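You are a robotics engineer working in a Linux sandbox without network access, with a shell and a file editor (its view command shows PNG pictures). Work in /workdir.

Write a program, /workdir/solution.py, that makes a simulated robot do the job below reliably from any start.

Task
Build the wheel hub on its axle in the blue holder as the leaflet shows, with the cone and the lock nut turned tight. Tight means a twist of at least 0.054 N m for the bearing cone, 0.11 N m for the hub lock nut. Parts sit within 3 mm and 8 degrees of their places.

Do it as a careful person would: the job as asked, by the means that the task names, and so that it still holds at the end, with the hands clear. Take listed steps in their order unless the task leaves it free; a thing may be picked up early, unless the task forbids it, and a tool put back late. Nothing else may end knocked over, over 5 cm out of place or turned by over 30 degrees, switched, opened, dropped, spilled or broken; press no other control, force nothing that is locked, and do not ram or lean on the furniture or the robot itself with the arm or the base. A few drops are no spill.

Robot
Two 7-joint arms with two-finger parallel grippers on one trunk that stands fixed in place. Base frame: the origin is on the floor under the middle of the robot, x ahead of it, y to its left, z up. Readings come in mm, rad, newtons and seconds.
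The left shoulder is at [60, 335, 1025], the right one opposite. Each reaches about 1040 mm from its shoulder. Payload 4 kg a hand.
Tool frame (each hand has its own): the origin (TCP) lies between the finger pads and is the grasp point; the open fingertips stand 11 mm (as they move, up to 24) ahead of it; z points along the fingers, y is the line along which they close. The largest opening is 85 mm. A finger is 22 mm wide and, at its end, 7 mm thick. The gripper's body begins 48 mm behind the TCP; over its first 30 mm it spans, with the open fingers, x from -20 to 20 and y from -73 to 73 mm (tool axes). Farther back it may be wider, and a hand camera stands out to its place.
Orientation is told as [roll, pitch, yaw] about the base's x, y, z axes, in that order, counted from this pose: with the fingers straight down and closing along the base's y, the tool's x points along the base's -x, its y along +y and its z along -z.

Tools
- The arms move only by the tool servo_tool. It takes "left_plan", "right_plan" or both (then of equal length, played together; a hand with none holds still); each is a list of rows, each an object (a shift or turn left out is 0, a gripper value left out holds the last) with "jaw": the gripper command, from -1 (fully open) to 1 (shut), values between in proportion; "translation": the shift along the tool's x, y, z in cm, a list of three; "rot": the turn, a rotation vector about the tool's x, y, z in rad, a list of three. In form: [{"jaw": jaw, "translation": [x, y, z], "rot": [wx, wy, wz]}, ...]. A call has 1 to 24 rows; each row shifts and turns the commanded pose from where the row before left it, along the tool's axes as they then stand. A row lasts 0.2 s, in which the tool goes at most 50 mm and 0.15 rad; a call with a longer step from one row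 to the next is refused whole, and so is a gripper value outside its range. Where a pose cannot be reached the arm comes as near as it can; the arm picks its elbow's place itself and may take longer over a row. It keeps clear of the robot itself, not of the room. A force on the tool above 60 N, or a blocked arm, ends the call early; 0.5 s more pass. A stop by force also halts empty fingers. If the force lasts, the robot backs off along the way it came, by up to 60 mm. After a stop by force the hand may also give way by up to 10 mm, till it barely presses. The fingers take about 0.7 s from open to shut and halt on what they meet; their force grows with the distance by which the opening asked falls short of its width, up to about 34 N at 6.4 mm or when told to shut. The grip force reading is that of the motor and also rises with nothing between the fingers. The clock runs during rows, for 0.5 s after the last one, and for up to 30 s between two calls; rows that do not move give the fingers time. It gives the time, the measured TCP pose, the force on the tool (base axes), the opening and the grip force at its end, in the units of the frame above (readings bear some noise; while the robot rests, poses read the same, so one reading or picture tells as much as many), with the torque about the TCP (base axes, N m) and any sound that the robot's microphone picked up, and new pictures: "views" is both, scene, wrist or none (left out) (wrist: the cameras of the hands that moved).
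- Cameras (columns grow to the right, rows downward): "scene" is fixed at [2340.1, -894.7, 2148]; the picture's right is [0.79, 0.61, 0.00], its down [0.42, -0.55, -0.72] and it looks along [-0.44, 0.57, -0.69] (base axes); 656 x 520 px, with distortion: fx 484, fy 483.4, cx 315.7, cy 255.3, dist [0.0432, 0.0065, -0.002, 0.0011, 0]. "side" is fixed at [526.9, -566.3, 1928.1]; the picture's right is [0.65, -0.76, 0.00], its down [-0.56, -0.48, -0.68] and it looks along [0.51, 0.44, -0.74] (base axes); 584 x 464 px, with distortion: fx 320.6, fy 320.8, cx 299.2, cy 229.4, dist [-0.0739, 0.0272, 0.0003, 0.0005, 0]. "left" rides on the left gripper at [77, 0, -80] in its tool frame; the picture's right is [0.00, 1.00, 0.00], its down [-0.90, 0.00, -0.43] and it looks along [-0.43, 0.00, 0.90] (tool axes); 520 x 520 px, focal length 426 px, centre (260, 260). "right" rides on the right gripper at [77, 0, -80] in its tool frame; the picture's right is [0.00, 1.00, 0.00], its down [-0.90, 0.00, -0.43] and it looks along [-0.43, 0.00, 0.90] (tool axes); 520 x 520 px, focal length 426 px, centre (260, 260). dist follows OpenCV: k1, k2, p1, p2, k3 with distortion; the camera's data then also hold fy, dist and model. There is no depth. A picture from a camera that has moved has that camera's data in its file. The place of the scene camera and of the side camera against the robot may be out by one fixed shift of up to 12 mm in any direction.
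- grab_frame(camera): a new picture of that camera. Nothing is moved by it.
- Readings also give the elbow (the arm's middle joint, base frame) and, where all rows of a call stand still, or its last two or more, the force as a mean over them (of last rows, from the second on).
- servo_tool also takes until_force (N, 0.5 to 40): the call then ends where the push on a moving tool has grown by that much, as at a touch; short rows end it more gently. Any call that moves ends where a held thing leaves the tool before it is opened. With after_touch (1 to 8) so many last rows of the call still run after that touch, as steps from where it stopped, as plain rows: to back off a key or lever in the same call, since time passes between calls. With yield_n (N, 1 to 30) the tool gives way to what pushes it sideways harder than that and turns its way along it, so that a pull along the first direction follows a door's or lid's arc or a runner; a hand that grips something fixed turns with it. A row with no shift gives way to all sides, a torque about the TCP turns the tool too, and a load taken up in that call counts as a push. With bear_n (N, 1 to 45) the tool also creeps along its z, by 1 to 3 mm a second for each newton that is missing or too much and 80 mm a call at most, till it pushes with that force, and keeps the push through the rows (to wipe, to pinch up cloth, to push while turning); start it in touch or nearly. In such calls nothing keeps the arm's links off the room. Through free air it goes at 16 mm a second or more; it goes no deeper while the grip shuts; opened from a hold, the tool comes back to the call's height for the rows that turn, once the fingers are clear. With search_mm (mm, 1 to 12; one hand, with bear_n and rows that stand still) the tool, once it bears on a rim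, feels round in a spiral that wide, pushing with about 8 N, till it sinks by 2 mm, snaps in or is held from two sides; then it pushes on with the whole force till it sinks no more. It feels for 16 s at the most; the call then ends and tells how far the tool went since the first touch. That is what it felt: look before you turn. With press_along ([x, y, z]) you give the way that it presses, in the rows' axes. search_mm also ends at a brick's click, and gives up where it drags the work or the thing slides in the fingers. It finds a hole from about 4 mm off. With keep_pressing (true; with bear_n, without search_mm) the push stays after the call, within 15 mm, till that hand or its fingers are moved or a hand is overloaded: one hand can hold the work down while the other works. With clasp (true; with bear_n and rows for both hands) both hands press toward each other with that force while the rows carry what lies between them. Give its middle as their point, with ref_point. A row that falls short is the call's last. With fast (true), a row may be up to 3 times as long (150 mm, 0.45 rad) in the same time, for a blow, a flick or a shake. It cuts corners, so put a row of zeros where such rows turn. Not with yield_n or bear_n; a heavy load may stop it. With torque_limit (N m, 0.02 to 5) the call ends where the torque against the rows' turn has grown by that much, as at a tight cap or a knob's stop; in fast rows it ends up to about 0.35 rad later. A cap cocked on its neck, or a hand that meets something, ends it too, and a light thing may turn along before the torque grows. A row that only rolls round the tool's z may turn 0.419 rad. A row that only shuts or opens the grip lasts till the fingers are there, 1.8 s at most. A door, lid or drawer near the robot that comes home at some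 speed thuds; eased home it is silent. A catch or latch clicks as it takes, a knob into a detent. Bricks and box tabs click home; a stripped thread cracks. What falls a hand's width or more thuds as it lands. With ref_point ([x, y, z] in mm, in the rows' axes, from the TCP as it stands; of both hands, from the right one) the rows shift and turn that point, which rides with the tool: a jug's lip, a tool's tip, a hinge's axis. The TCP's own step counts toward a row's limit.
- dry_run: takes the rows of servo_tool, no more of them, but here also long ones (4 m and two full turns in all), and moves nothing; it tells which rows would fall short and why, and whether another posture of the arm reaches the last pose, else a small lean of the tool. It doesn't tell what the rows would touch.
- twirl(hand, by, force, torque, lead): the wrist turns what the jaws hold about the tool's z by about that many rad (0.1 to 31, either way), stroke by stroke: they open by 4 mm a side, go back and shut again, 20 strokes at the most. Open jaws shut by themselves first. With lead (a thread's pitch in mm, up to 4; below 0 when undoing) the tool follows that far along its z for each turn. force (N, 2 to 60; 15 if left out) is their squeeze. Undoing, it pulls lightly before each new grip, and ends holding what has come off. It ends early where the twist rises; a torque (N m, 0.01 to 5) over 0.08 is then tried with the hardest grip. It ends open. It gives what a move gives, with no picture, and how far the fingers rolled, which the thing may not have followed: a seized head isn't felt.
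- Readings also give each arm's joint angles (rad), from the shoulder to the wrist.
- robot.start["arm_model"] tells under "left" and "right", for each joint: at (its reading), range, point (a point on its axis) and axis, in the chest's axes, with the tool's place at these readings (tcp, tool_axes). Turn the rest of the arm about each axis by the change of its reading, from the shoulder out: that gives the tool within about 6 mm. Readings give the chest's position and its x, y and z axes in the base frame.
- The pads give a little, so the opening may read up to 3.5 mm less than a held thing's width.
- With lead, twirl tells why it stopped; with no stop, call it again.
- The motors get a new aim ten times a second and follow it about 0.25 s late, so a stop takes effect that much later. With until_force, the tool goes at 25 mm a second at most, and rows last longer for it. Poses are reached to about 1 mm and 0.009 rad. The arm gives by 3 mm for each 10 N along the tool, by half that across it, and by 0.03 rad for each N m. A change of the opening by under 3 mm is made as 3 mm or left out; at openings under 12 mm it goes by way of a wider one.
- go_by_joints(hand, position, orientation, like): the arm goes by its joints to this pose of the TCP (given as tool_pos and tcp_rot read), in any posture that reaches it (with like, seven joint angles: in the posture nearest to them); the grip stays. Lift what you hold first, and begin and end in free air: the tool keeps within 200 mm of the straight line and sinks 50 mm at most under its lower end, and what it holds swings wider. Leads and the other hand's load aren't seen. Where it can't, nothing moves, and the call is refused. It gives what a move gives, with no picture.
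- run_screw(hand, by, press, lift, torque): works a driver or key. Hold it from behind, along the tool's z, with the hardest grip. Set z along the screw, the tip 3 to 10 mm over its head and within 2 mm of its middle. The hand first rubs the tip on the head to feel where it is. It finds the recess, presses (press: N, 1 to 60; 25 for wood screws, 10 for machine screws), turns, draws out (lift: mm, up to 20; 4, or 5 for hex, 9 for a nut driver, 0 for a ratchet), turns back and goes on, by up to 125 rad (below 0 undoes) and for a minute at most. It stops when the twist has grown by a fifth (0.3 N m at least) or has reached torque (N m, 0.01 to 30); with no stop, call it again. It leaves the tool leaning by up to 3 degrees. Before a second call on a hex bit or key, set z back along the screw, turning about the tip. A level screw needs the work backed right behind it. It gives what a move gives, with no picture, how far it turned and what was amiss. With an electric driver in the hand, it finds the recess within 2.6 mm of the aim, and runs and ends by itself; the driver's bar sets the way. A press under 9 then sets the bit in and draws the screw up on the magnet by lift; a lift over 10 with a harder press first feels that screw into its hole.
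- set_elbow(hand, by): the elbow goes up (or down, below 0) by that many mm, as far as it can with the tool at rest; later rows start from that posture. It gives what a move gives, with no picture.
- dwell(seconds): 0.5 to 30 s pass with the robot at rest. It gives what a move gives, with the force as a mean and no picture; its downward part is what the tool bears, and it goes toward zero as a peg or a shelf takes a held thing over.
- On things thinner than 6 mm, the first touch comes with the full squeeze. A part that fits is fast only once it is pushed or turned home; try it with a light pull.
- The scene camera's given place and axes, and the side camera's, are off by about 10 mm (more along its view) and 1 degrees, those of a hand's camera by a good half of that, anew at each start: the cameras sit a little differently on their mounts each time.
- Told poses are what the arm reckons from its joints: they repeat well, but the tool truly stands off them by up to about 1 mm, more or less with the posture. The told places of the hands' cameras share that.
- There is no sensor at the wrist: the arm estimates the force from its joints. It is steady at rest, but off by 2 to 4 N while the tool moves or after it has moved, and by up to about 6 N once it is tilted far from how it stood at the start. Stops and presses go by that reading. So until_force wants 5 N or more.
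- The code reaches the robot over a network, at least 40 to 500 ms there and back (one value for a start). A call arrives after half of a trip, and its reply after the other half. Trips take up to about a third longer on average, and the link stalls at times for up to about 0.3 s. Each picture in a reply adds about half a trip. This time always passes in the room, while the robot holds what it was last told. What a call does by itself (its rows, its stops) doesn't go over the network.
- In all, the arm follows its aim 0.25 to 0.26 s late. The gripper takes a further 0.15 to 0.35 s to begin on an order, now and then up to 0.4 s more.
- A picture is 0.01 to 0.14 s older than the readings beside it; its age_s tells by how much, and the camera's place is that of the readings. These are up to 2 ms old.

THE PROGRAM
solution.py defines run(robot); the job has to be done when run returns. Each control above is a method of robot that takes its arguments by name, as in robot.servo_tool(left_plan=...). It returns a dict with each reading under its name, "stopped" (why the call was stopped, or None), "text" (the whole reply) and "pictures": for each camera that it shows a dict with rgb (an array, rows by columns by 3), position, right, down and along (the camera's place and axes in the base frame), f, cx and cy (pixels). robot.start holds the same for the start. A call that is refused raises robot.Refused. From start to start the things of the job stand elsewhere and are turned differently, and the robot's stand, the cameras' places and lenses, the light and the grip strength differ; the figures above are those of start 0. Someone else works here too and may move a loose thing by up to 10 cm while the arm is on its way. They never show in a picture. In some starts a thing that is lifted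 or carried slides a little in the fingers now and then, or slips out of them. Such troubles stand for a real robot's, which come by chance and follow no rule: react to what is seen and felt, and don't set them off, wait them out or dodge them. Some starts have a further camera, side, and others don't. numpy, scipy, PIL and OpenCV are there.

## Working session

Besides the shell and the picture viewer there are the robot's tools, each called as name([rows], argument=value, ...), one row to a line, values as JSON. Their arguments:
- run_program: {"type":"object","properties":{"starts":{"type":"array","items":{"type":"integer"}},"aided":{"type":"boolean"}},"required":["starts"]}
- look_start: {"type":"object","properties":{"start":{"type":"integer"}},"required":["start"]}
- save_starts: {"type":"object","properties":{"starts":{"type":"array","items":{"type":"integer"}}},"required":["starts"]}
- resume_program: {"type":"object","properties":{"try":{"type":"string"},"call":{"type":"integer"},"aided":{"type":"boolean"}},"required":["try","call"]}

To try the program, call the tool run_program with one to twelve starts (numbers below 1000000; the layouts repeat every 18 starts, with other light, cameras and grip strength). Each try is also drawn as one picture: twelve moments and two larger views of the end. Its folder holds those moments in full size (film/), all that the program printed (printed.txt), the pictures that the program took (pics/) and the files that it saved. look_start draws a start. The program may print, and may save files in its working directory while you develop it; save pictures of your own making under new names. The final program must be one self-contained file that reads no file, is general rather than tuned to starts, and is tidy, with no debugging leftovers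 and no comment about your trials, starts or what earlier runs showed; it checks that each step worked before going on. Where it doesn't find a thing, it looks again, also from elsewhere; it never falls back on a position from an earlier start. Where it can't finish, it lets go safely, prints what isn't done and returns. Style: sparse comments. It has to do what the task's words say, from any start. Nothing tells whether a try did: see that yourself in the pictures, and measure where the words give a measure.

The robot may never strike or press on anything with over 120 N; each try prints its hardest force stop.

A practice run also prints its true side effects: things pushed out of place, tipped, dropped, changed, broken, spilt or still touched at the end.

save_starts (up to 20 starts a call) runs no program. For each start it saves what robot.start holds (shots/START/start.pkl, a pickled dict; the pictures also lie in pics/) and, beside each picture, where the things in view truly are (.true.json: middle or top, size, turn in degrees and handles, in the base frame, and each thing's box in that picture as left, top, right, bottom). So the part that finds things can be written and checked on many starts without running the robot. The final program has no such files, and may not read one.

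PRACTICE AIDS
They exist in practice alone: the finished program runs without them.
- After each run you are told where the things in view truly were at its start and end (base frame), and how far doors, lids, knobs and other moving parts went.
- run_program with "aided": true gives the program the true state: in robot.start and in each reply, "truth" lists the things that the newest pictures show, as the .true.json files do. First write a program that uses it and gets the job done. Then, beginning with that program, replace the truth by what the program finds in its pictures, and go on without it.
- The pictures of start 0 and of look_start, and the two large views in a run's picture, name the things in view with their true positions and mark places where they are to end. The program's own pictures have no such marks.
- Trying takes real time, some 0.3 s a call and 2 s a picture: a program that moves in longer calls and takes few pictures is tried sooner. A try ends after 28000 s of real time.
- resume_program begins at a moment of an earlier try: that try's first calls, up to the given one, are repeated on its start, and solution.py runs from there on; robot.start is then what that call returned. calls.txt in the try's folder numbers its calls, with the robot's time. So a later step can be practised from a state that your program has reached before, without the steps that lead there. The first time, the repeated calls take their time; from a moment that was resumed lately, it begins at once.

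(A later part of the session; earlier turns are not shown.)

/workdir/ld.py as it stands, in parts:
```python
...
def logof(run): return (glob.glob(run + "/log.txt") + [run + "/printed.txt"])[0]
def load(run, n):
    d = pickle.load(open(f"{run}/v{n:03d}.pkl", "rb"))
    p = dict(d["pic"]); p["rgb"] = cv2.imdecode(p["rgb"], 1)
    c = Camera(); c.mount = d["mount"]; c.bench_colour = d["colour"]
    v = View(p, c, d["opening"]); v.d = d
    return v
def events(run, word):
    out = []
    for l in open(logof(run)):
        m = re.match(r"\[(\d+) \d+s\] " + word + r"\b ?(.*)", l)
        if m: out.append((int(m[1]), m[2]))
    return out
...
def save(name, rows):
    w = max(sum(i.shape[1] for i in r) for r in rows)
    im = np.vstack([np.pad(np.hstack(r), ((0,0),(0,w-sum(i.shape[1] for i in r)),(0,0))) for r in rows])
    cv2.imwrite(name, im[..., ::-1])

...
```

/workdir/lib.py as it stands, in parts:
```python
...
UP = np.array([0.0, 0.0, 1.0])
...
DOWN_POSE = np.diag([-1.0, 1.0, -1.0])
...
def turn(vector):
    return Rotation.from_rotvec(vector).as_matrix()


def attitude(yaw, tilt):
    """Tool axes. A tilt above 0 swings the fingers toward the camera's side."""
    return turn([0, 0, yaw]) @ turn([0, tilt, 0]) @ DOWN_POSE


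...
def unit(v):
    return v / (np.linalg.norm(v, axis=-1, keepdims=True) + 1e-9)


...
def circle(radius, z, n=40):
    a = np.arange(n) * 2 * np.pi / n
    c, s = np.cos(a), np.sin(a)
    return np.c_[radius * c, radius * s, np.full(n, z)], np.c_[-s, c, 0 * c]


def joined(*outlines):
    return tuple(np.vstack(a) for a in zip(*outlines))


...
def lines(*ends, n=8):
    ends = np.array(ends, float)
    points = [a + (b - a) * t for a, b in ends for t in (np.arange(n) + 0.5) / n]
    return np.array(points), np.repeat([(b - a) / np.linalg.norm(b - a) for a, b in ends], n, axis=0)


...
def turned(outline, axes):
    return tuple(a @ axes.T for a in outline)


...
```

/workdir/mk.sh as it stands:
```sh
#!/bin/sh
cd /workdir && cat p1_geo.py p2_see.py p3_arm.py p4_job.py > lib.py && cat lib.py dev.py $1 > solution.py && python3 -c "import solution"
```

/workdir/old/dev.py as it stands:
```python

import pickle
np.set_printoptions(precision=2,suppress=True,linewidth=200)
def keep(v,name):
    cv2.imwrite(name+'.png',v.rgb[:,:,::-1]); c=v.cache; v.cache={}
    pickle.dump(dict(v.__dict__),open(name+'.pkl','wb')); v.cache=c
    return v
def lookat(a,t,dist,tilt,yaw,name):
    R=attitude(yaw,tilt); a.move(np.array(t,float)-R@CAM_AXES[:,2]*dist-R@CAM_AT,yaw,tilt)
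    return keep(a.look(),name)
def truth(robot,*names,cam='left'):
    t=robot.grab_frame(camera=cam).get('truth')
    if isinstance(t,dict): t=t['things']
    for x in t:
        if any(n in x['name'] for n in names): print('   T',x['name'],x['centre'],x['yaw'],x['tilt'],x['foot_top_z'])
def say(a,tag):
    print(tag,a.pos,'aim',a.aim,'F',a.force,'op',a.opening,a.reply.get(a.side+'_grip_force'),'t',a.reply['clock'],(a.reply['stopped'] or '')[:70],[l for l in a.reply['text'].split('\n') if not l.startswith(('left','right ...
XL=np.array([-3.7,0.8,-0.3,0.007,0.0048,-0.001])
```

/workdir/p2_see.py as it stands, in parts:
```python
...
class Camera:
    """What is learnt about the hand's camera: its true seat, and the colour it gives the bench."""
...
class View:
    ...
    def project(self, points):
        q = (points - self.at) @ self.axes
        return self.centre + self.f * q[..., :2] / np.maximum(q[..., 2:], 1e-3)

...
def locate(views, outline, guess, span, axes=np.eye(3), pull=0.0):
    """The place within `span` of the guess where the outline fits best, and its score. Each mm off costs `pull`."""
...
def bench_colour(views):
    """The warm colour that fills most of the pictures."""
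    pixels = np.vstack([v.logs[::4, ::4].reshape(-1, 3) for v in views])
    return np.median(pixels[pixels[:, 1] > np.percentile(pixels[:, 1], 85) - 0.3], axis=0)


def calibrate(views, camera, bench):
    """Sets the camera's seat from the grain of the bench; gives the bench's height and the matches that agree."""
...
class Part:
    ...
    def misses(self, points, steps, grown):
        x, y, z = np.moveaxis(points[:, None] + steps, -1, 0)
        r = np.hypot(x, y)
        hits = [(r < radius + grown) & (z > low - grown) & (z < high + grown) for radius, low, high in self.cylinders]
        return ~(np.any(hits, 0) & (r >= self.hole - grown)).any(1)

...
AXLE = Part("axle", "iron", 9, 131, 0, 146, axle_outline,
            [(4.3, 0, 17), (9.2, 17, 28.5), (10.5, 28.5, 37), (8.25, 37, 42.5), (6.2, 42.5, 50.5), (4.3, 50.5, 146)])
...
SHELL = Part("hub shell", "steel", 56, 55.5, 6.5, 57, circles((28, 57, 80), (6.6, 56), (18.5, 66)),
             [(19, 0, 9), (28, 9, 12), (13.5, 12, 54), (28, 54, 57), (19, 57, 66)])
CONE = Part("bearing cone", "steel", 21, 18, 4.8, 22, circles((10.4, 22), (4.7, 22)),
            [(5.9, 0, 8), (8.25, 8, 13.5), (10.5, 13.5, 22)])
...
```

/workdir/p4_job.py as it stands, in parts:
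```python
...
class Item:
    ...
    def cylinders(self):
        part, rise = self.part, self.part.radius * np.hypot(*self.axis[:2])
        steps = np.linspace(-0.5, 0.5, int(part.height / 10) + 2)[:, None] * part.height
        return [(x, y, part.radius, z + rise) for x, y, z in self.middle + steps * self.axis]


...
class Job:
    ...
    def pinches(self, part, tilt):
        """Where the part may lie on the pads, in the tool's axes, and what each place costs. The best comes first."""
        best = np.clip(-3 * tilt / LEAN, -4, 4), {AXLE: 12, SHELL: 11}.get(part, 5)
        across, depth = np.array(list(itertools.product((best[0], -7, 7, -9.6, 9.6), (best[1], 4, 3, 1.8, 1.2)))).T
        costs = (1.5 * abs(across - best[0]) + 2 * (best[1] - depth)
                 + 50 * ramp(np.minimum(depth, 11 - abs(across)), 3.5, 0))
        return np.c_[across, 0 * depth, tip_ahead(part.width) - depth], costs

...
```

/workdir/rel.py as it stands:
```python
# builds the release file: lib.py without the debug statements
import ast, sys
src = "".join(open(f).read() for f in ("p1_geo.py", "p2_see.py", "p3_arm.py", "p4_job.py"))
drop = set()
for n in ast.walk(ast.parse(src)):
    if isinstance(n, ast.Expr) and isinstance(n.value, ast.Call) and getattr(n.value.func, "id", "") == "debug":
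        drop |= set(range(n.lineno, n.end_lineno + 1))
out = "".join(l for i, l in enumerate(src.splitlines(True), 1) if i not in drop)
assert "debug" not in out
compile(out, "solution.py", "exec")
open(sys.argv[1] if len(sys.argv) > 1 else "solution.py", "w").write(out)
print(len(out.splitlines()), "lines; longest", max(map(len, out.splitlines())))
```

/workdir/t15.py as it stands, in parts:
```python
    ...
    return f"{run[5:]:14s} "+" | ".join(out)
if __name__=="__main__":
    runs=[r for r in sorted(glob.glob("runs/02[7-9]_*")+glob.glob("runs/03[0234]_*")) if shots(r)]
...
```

View /workdir/v/c6006.png

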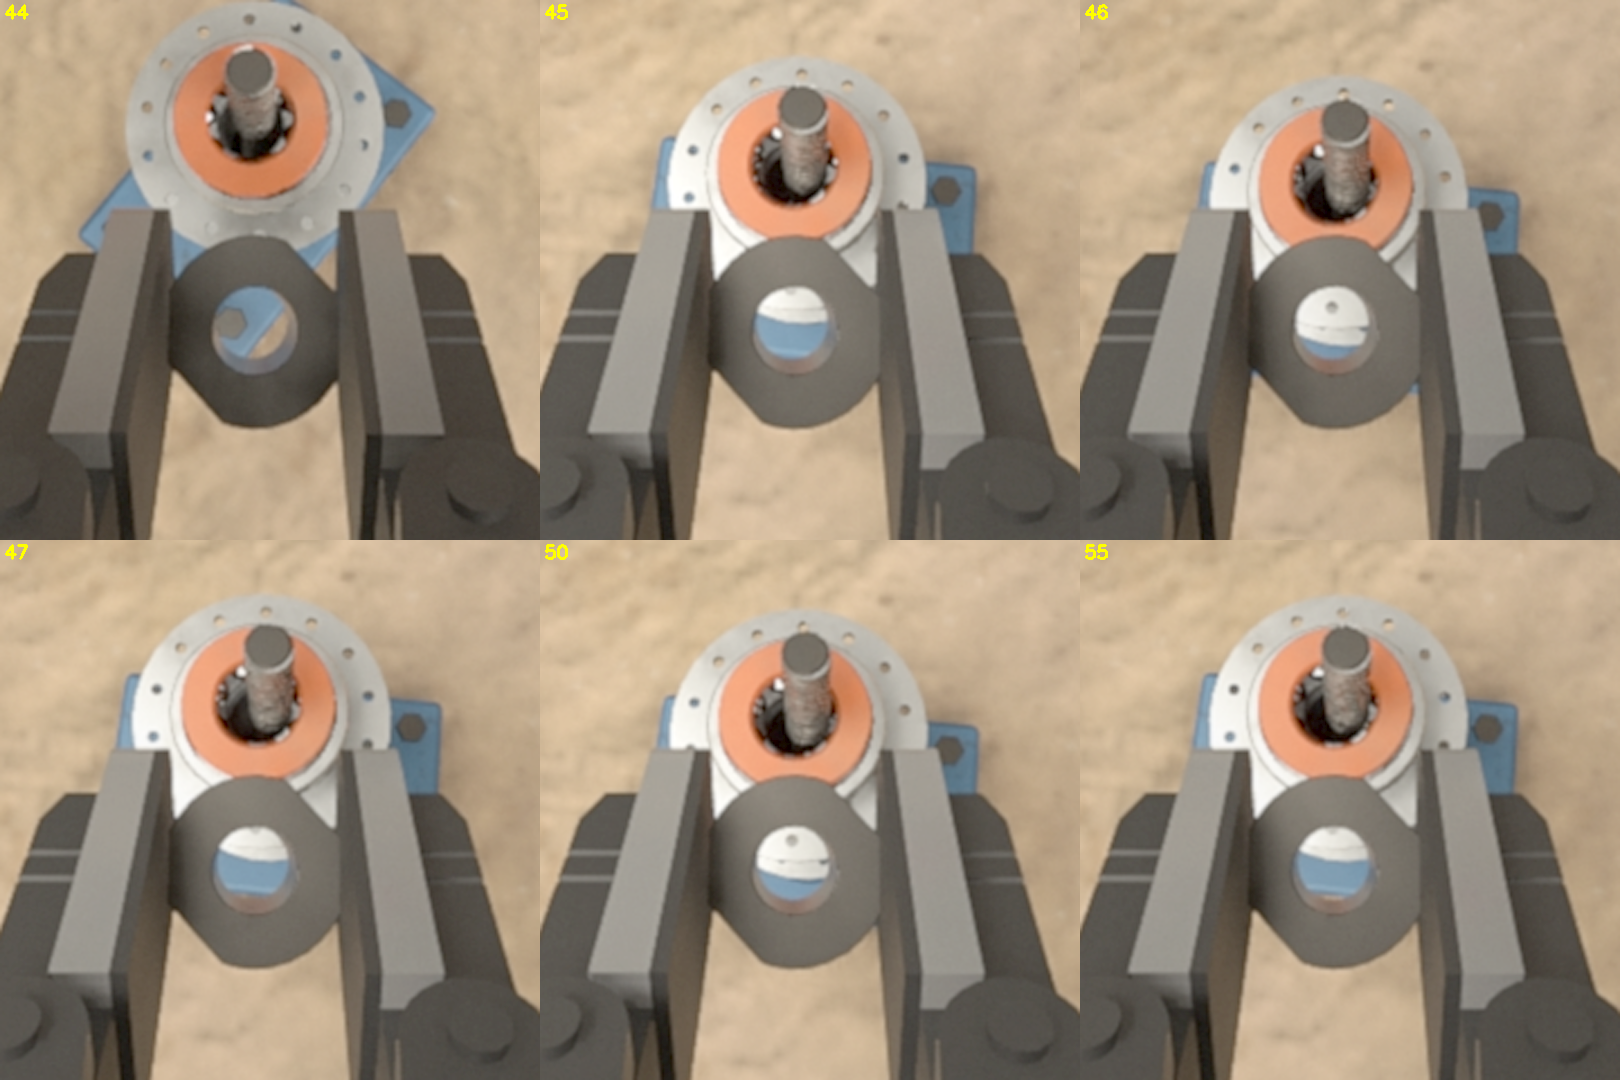

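```bash
cd /workdir && cat dev.py && ./mk.sh && python3 rel.py && cat > t21.py <<'EOF'
from ld import *
import collections
for run in sorted(glob.glob("runs/0[23]*_start*")+glob.glob("runs/040*")):
    if not glob.glob(run+"/v???.pkl") or not glob.glob(run+"/log.txt"): continue
    tilt=None; out=[]
    for l in open(logof(run)):
        m=re.match(r"\[(\d+) \d+s\] (grip|hold|lower|close) (.*)",l)
        if not m: continue
        w=m[3].split()
        if m[2]=="close": part=" ".join(w[:2])
        if m[2]=="grip" and part=="bearing cone": out.append(f"\n    grip tilt {w[3]} ax {' '.join(w[4:8])}")
        if m[2]=="hold" and w[1]=="cone": out.append(f"[{m[1]}] fit {float(w[2]):.2f} dp {float(w[3]):.2f}")
    print(run, *out)
EOF
python3 t21.py | cut -c1-230 | head -150
```

```text
import pickle, time, os
np.set_printoptions(precision=2, suppress=True, linewidth=220)
_S = {"n": 0, "calls": 0, "truth": {}, "clock": 0}
def debug(*a):
    if a[0] == "cand" and a[4] < 0.1: return
    line = [f"[{_S['calls']} {_S['clock']:.0f}s]", *[round(float(x), 3) if isinstance(x, (float, np.floating)) else x for x in a]]
    with open("log.txt", "a") as f: print(*line, file=f)
    if a[0] in ("SLIP", "missed", "UNWIND"): print(*line[:3])
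def extra(r):
    return [l for l in r["text"].split("\n") if not l.startswith(("left", "right", "chest", "head", "clock", "stopped"))]
class _Robot:
    def __init__(s, r): s.r, s.start, s.Refused = r, r.start, r.Refused
    def __getattr__(s, n):
        f = getattr(s.r, n)
        def g(**k):
            out = f(**k); _S["calls"] += 1; _S["clock"] = out.get("clock") or _S["clock"]
            if out.get("stopped") and "until_force" not in k and n != "twirl": debug("STOP", n, out["stopped"])
            if n == "servo_tool" and extra(out) not in ([], [""]): debug("TEXT", extra(out))
            t = out.get("truth")
            if n == "grab_frame" and t:
                t = t["things"] if isinstance(t, dict) else t
                _S["now"] = t
                for x in t:
                    if not x["name"].startswith(("hub", "dust r", "ball", "brass", "bearing", "axle", "leaflet", "hand")): continue
                    key = (x["name"], *x["centre"], x["tilt"])
                    if key not in _S["truth"]:
                        _S["truth"][key] = 1
                        if _S["n"] > 8: debug("   T", x["name"], x["centre"], x["yaw"], x["tilt"], x["foot_top_z"])
            return out
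        return g
_picture = Job.picture
def picture(self):
    v = _picture(self); _S["n"] += 1
    pickle.dump(dict(pic=dict(rgb=cv2.imencode(".png", v.rgb)[1], f=v.f, cx=v.centre[0], cy=v.centre[1], position=v.told_at, right=v.told_axes[:, 0], down=v.told_axes[:, 1], along=v.told_axes[:, 2]),
                     opening=v.opening, mount=self.camera.mount, colour=self.camera.bench_colour, bench=self.bench, base=getattr(self, "base", None), held=self.held and self.held.name, truth=_S.get('now'),
                     foot=getattr(self, "foot", None), part_axes=getattr(self, "part_axes", None)), open(f"v{_S['calls']:03d}.pkl", "wb"))
    return v
Job.picture = picture
_follow = Arm.follow
def follow(self, poses, *a, **k):
    ok = _follow(self, poses, *a, **k)
    if not ok and not k: debug("SHORT", self.pos - poses[-1][0], self.yaw - poses[-1][1], self.tilt - poses[-1][2], np.array(self.joints))
    return ok
Arm.follow = follow
_pass = Job.pass_over
def pass_over(self, *a):
    ok = _pass(self, *a); _S.setdefault("j", []).append([_S["calls"], *self.arm.joints])
    return ok
Job.pass_over = pass_over
_run = run
def run(robot):
    t = time.time()
    try: _run(_Robot(robot))
    finally:
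        j = np.array(_S.get("j", [[0] * 8])); np.save("joints.npy", j)
        import resource
        debug("END", time.time() - t, j.min(0)[1:], j.max(0)[1:], resource.getrusage(0).ru_maxrss // 1024)
1308 lines; longest 128
runs/033_start3006
runs/033_start3007 
    grip tilt 0.47 ax [0. 0. 1.] 18 
    grip tilt -0.5 ax [-0.02 0.04 -1. ] [301] fit 0.45 dp -0.04 [303] fit 0.46 dp 0.00 
    grip tilt -0.5 ax [0.76 0.59 0.27] 18 [320] fit 0.41 dp 0.04
runs/033_start3009
runs/033_start3014 
    grip tilt 0.47 ax [0. 0. 1.] 18 [329] fit 0.59 dp 0.00
runs/033_start3020 
    grip tilt 0 ax [0. 0. 1.] 18 [44] fit 0.49 dp 0.00 [46] fit 0.50 dp 0.00 
    grip tilt 0.47 ax [0. 0. 1.] 18 
    grip tilt -0.5 ax [0.73 0.61 0.31] 18 
    grip tilt -0.5 ax [0.71 0.6 0.38] 18 
    grip tilt -0.5 ax [0.72 0.61 0.32] 18 
    grip tilt -0.5 ax [0.72 0.62 0.32] 18 
    grip tilt -0.5 ax [0.73 0.6 0.33] 18 
    grip tilt -0.5 ax [0.74 0.6 0.3 ] 
    grip tilt 0.9 ax [0.73 0.61 0.31] 18 
    grip tilt -0.5 ax [0.73 0.61 0.32] 18 
    grip tilt 0.25 ax [0.94 0.18 0.29] 18 [568] fit 0.49 dp 0.00
runs/033_start3022 
    grip tilt 0.65 ax [0. 0. 1.] 18 [314] fit 0.36 dp 0.00
runs/033_start3023 
    grip tilt 0.47 ax [0. 0. 1.] 18 
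    grip tilt 0.9 ax [ 0.04 -0.05 -1. [315] fit 0.46 dp -0.04 [317] fit 0.48 dp 0.00 
    grip tilt -0.5 ax [-0.63 0.72 0.3 ] 
    grip tilt -0.5 ax [-0.36 0.89 0.29] 18 [370] fit 0.39 dp 0.00
runs/034_start4000 
    grip tilt 0.47 ax [0. 0. 1.] 18 [340] fit 0.49 dp 0.00
runs/034_start4003
runs/034_start4009 
    grip tilt 0.47 ax [0. 0. 1.] 18 [370] fit 0.54 dp 0.00
runs/034_start4010 
    grip tilt 0 ax [0. 0. 1.] 18 [44] fit 0.45 dp 0.00 [46] fit 0.49 dp -0.04 
    grip tilt 0.47 ax [0. 0. 1.] 18 [324] fit 0.42 dp 0.00
runs/034_start4012
runs/034_start4013 
    grip tilt 0.47 ax [0. 0. 1.] 18 [276] fit 0.47 dp 0.00
runs/040_start5005 
    grip tilt 0.25 ax [0. 0. 1.] 18 [218] fit 0.50 dp 0.00
runs/040_start5016 
    grip tilt 0.9 ax [-0.07 -0.13 0.99] 18 [241] fit 0.40 dp -0.12
runs/040_start5031 
    grip tilt 0.47 ax [0. 0. 1.] 18 [224] fit 0.57 dp 0.00
runs/040_start5049 
    grip tilt 0.47 ax [0. 0. 1.] 18 [216] fit 0.55 dp 0.00
runs/040_start5065 
    grip tilt 0.47 ax [0. 0. 1.] 18 [229] fit 0.53 dp 0.00
runs/040_start5073 
    grip tilt 0.47 ax [0. 0. 1.] 18 [258] fit 0.58 dp 0.00
runs/040_start5075 
    grip tilt 0.47 ax [0. 0. 1.] 18 [215] fit 0.53 dp 0.00
runs/040_start5085 
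    grip tilt 0.47 ax [0. 0. 1.] 18 [229] fit 0.55 dp 0.00
```

```bash
cd /workdir && cat > rl.py <<'EOF'
# loads a release run's pictures, with the camera calibrated anew
from ld import *
import json, os
def rawview(f, cam, opening=60):
    j=json.load(open(f[:-4]+".json")); j["rgb"]=cv2.imread(f)[...,::-1].copy()
    j.setdefault("f", j.get("focal")); 
    return View(j, cam, opening)
def relrun(run):
    fs=sorted(glob.glob(run+"/pics/*left*.png")); cam=Camera(); c=f"data/cal_{os.path.basename(run)}.pkl"
    if os.path.exists(c): cam.mount, cam.bench_colour, bench = pickle.load(open(c,"rb"))
    else:
        vs=[rawview(f,cam,85) for f in fs[:8]]
        cam.bench_colour=bench_colour(vs[4:]); bench,n=calibrate(vs,cam,750.)
        pickle.dump((cam.mount,cam.bench_colour,bench),open(c,"wb"))
    return fs, cam, bench
def tilt_of(v): return Rotation.from_matrix(v.tool_axes @ DOWN_POSE).as_euler("xyz")[1]
EOF
cat runs/041_start6006/pics/000_left.json; cat > t22.py <<'EOF'
from rl import *
def persp(self, toward):
    axes = turn(np.arctan2(toward[1], toward[0]) * UP)
    rays = unit(toward @ axes - self.height / 2 * UP - self.rims)
    shown = self.misses(self.rims, np.arange(0.5, 60, 0.5)[:, None] * rays[:, None], -0.3)
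    return turned((self.rims[shown] + self.height / 2 * UP, self.tangents[shown]), axes)
def scan(view, part, foot, part_axes, outline, grip):
    pinch=foot+part_axes[:,2]*grip; fits=[]
    for pitch in 0.04*np.arange(-8,9):
        axes = turn([0, pitch, 0]) @ part_axes
        guess = view.tcp + view.tool_axes @ (pinch - axes[:, 2] * grip)
        place, fit = locate([view], outline, guess, [6, 1.2, 6], view.tool_axes @ axes, pull=0.015)
        fits.append((pitch, fit, place, axes))
    return fits
def nominal(part, tilt):
    pinch=Job.pinches(None,part,tilt)[0][0]; axes=attitude(0,tilt).T
    return pinch-axes[:,2]*part.grip, axes
if __name__=="__main__":
    fs,cam,bench=relrun("runs/041_start6006")
    rows=[]
    for i in (44,45,46):
        v=rawview(fs[i],cam,20); foot,axes=nominal(CONE,0.65); row=[]
        for o in (CONE.rims_from, lambda t: persp(CONE,t)):
            fits=scan(v,CONE,foot,axes,o,18); print(i, np.array([f[1] for f in fits]))
            for p,fit,place,ax in (fits[8], max(fits,key=lambda f:f[1]-0.25*abs(f[0]))):
                A=v.tool_axes@ax; pts=place+o((v.at-place)@A)[0]@A.T
                im=cv2.resize(v.rgb[310:430,200:320],None,fx=3.4,fy=3.4,interpolation=cv2.INTER_CUBIC)
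                for q in (v.project(pts)-[200,310]+0.5)*3.4: cv2.circle(im,(int(q[0]),int(q[1])),1,(0,255,0),-1)
                cv2.putText(im,f"{p:.2f} {fit:.2f}",(4,18),0,0.6,(255,255,0),2); row.append(im)
        rows.append(row)
    save("v/c6006b.png",rows)
EOF
python3 t22.py
```

```text
{"position": [446.0, 152.0, 1114.5], "right": [0.0005, 1.0, -0.0013], "down": [0.9021, 0.0001, 0.4315], "along": [0.4315, -0.0014, -0.9021], "f": 426.0, "cx": 260.0, "cy": 260.0, "age_s": 0.035}44 [0.38 0.37 0.4  0.42 0.41 0.42 0.37 0.33 0.4  0.38 0.41 0.39 0.38 0.36 0.36 0.34 0.35]
44 [0.39 0.38 0.43 0.45 0.45 0.44 0.43 0.4  0.45 0.41 0.43 0.41 0.39 0.36 0.36 0.34 0.32]
45 [0.35 0.35 0.38 0.39 0.36 0.39 0.33 0.34 0.4  0.38 0.41 0.37 0.37 0.35 0.32 0.29 0.3 ]
45 [0.35 0.36 0.4  0.42 0.38 0.4  0.37 0.38 0.45 0.41 0.43 0.38 0.37 0.35 0.32 0.29 0.28]
46 [0.34 0.33 0.36 0.37 0.36 0.37 0.32 0.34 0.4  0.37 0.41 0.39 0.37 0.36 0.35 0.34 0.33]
46 [0.34 0.34 0.36 0.39 0.38 0.4  0.37 0.38 0.46 0.41 0.44 0.39 0.37 0.36 0.35 0.33 0.3 ]
```

View /workdir/v/c6006b.png

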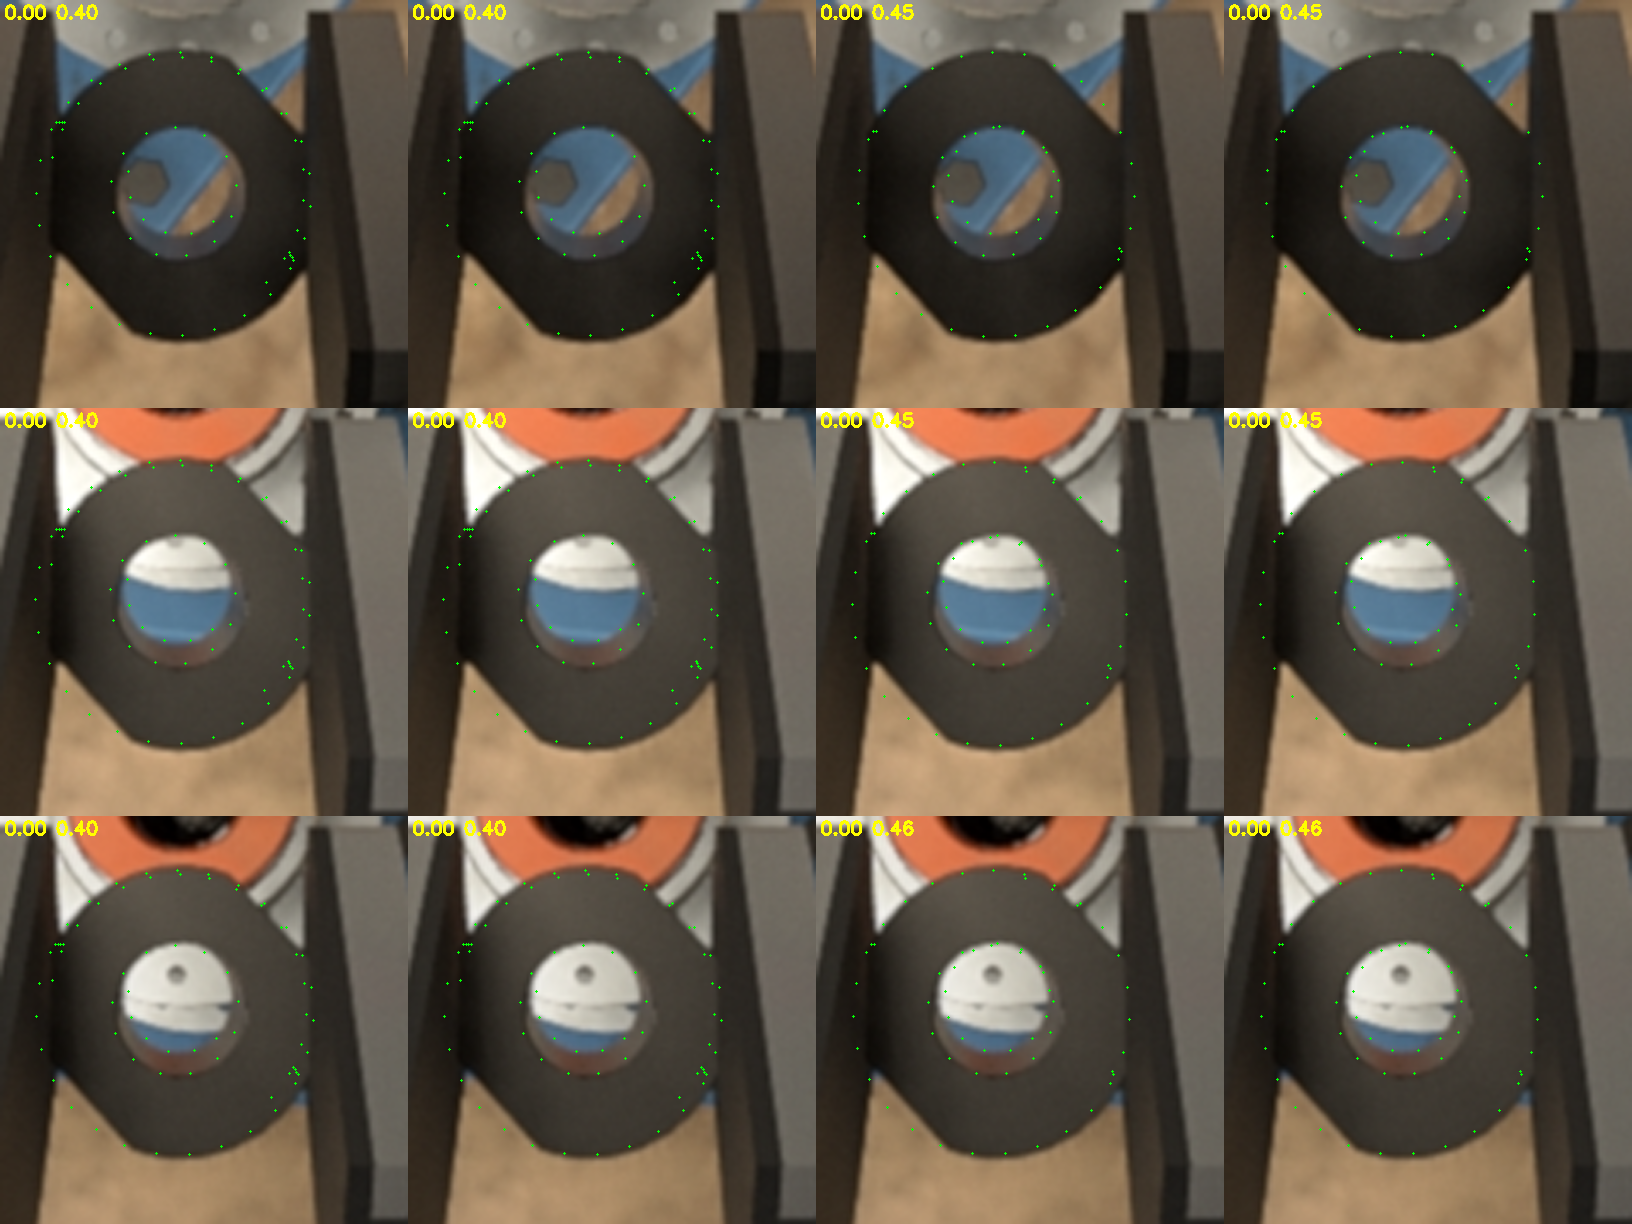

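```bash
cd /workdir && nproc && cat > t23.py <<'EOF'
from rl import *
from t22 import persp, scan, nominal
import copy, multiprocessing as mp, sys
def dense(part, k):
    p=copy.copy(part)
    if part.hole:
        extra=[circle(part.hole, s*part.cylinders[-1,2], k) for s in (-1,1)]
        p.rims,p.tangents=joined((part.rims,part.tangents),*extra)
    return p
def cases(part):
    out=[]
    for run in sorted(glob.glob("runs/03[3-9]*_start*")+glob.glob("runs/040*")):
        if not glob.glob(run+"/log.txt"): continue
        for n,t in events(run,"hold"):
            if t.startswith(part.name): out.append(("dev",run,n))
    for run in sorted(glob.glob("runs/04[12]*")):
        if len(glob.glob(run+"/pics/*left*.png"))==61: out.append(("rel",run,{AXLE:14,SHELL:29,CONE:44}[part]))
    if part is CONE: out+=[("rel","runs/041_start6006",44)]
    return out
def get(c, part):
    kind,run,n=c
    if kind=="dev":
        v=load(run,n); return v, v.d["foot"], v.d["part_axes"]
    fs,cam,b=relrun(run); v=rawview(fs[n],cam,part.width-1)
    t=tilt_of(v); return (v,*nominal(part,t))
def work(a):
    c,name=a; part=globals()[name]; v,foot,axes=get(c,part); lines=[]
    D1,D2=dense(part,20),dense(part,40)
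    for label,o in (("now",part.rims_from),("persp",lambda t:persp(part,t)),("d20",lambda t:persp(D1,t)),("d40",lambda t:persp(D2,t))):
        fits=scan(v,part,foot,axes,o,part.grip); s=np.array([f[1]-0.25*min(abs(f[0]),.25) for f in fits]); p=np.array([f[0] for f in fits])
        b=s.argmax(); lines.append(f"{label} p{p[b]:+.2f} f{fits[b][1]:.2f} m{s[b]-s[abs(p-p[b])>0.09].max():.3f}")
    return f"{c[1][5:]} {c[2]} t{np.arctan2(axes[0,2],-axes[2,2]):+.2f} | "+" | ".join(lines)
if __name__=="__main__":
    name=sys.argv[1]
    with mp.Pool(4) as P:
        for l in P.imap(work,[(c,name) for c in cases(globals()[name])]): print(l)
EOF
time python3 t23.py CONE
```

```text
2
033_start3007 301 t+2.61 | now p-0.04 f0.45 m0.077 | persp p-0.04 f0.46 m0.082 | d20 p-0.04 f0.47 m0.100 | d40 p-0.04 f0.48 m0.108
033_start3007 303 t+2.65 | now p+0.00 f0.46 m0.106 | persp p+0.00 f0.47 m0.113 | d20 p+0.00 f0.49 m0.118 | d40 p+0.00 f0.50 m0.122
033_start3007 320 t+0.80 | now p+0.04 f0.41 m0.084 | persp p+0.04 f0.43 m0.093 | d20 p+0.04 f0.44 m0.127 | d40 p+0.04 f0.45 m0.143
033_start3014 329 t+0.47 | now p+0.00 f0.59 m0.132 | persp p+0.00 f0.59 m0.106 | d20 p+0.00 f0.62 m0.134 | d40 p+0.00 f0.64 m0.146
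033_start3020 44 t+0.00 | now p+0.00 f0.49 m0.099 | persp p+0.00 f0.49 m0.088 | d20 p+0.00 f0.56 m0.087 | d40 p+0.00 f0.61 m0.083
033_start3020 46 t+0.00 | now p+0.00 f0.50 m0.123 | persp p+0.00 f0.50 m0.111 | d20 p+0.00 f0.57 m0.104 | d40 p+0.00 f0.62 m0.100
033_start3020 568 t+1.52 | now p+0.00 f0.49 m0.169 | persp p+0.00 f0.48 m0.159 | d20 p+0.00 f0.52 m0.162 | d40 p+0.00 f0.55 m0.156
033_start3022 314 t+0.65 | now p+0.00 f0.36 m0.007 | persp p+0.00 f0.46 m0.055 | d20 p+0.00 f0.49 m0.093 | d40 p+0.00 f0.51 m0.115
033_start3023 315 t-2.28 | now p-0.04 f0.46 m0.031 | persp p+0.00 f0.44 m0.057 | d20 p-0.04 f0.45 m0.082 | d40 p-0.04 f0.46 m0.127
033_start3023 317 t-2.24 | now p+0.00 f0.48 m0.050 | persp p+0.00 f0.47 m0.040 | d20 p+0.00 f0.47 m0.105 | d40 p+0.00 f0.47 m0.145
033_start3023 370 t+0.78 | now p+0.00 f0.39 m0.095 | persp p+0.00 f0.42 m0.048 | d20 p+0.00 f0.45 m0.063 | d40 p+0.00 f0.47 m0.069
034_start4000 340 t+0.47 | now p+0.00 f0.49 m0.075 | persp p+0.00 f0.51 m0.085 | d20 p+0.00 f0.57 m0.120 | d40 p+0.00 f0.60 m0.138
034_start4009 370 t+0.47 | now p+0.00 f0.54 m0.085 | persp p+0.00 f0.54 m0.076 | d20 p+0.00 f0.57 m0.118 | d40 p+0.00 f0.60 m0.147
034_start4010 44 t-0.00 | now p+0.00 f0.44 m0.107 | persp p+0.00 f0.44 m0.091 | d20 p+0.00 f0.51 m0.087 | d40 p+0.00 f0.55 m0.082
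034_start4010 46 t-0.00 | now p-0.04 f0.49 m0.139 | persp p-0.04 f0.49 m0.133 | d20 p+0.00 f0.55 m0.115 | d40 p+0.00 f0.59 m0.109
034_start4010 324 t+0.47 | now p+0.00 f0.43 m0.083 | persp p+0.00 f0.45 m0.058 | d20 p+0.00 f0.50 m0.094 | d40 p+0.00 f0.53 m0.119
034_start4013 276 t+0.47 | now p+0.00 f0.47 m0.064 | persp p-0.04 f0.50 m0.055 | d20 p+0.00 f0.53 m0.084 | d40 p+0.00 f0.56 m0.116
040_start5005 218 t+0.25 | now p+0.00 f0.50 m0.095 | persp p+0.00 f0.50 m0.095 | d20 p+0.00 f0.49 m0.107 | d40 p+0.00 f0.48 m0.109
040_start5016 241 t+0.77 | now p-0.12 f0.40 m0.067 | persp p-0.08 f0.43 m0.056 | d20 p-0.12 f0.47 m0.063 | d40 p-0.12 f0.50 m0.079
040_start5031 224 t+0.47 | now p+0.00 f0.57 m0.070 | persp p-0.04 f0.61 m0.083 | d20 p+0.00 f0.59 m0.081 | d40 p+0.00 f0.59 m0.097
040_start5049 216 t+0.47 | now p+0.00 f0.55 m0.116 | persp p+0.00 f0.56 m0.083 | d20 p+0.00 f0.61 m0.141 | d40 p+0.00 f0.64 m0.168
040_start5065 229 t+0.47 | now p+0.00 f0.53 m0.073 | persp p+0.00 f0.55 m0.079 | d20 p+0.00 f0.59 m0.110 | d40 p+0.00 f0.60 m0.117
040_start5073 258 t+0.47 | now p+0.00 f0.58 m0.101 | persp p+0.00 f0.61 m0.095 | d20 p+0.00 f0.65 m0.150 | d40 p+0.00 f0.68 m0.156
040_start5075 215 t+0.47 | now p+0.00 f0.53 m0.109 | persp p+0.00 f0.54 m0.089 | d20 p+0.00 f0.58 m0.130 | d40 p+0.00 f0.60 m0.146
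040_start5085 229 t+0.47 | now p+0.00 f0.55 m0.070 | persp p-0.04 f0.58 m0.074 | d20 p-0.04 f0.57 m0.065 | d40 p-0.04 f0.56 m0.069
041_start6000 44 t+0.47 | now p+0.00 f0.55 m0.113 | persp p+0.00 f0.54 m0.086 | d20 p+0.00 f0.58 m0.127 | d40 p+0.00 f0.59 m0.154
041_start6002 44 t+0.47 | now p-0.04 f0.56 m0.067 | persp p-0.04 f0.57 m0.068 | d20 p+0.00 f0.59 m0.112 | d40 p+0.00 f0.60 m0.128
041_start6003 44 t+0.47 | now p+0.00 f0.50 m0.119 | persp p+0.00 f0.51 m0.100 | d20 p+0.00 f0.53 m0.110 | d40 p+0.00 f0.54 m0.121
041_start6005 44 t+0.47 | now p+0.00 f0.45 m0.068 | persp p+0.00 f0.45 m0.074 | d20 p+0.00 f0.51 m0.102 | d40 p+0.00 f0.53 m0.111
041_start6007 44 t+0.46 | now p-0.04 f0.55 m0.047 | persp p-0.04 f0.56 m0.052 | d20 p+0.00 f0.57 m0.074 | d40 p+0.00 f0.59 m0.091
042_start6009 44 t+0.46 | now p-0.04 f0.55 m0.048 | persp p-0.04 f0.59 m0.076 | d20 p-0.04 f0.60 m0.109 | d40 p-0.04 f0.61 m0.112
042_start6010 44 t+0.65 | now p+0.00 f0.32 m0.010 | persp p+0.00 f0.41 m0.062 | d20 p+0.00 f0.47 m0.076 | d40 p+0.00 f0.49 m0.084
042_start6011 44 t+0.46 | now p+0.00 f0.51 m0.078 | persp p+0.00 f0.51 m0.059 | d20 p+0.00 f0.54 m0.081 | d40 p+0.00 f0.56 m0.095
042_start6012 44 t+0.47 | now p-0.04 f0.50 m0.089 | persp p-0.04 f0.52 m0.081 | d20 p+0.00 f0.54 m0.106 | d40 p+0.00 f0.57 m0.121
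042_start6014 44 t+0.46 | now p+0.00 f0.38 m0.089 | persp p-0.04 f0.41 m0.079 | d20 p+0.00 f0.44 m0.094 | d40 p+0.00 f0.47 m0.116
042_start6015 44 t+0.46 | now p-0.04 f0.43 m0.066 | persp p-0.04 f0.44 m0.076 | d20 p+0.00 f0.45 m0.105 | d40 p+0.00 f0.47 m0.120
041_start6006 44 t+0.64 | now p-0.12 f0.43 m0.006 | persp p+0.00 f0.45 m0.046 | d20 p+0.00 f0.49 m0.077 | d40 p+0.00 f0.50 m0.096
real	0m40.921s
user	1m17.704s
sys	0m2.088s
```

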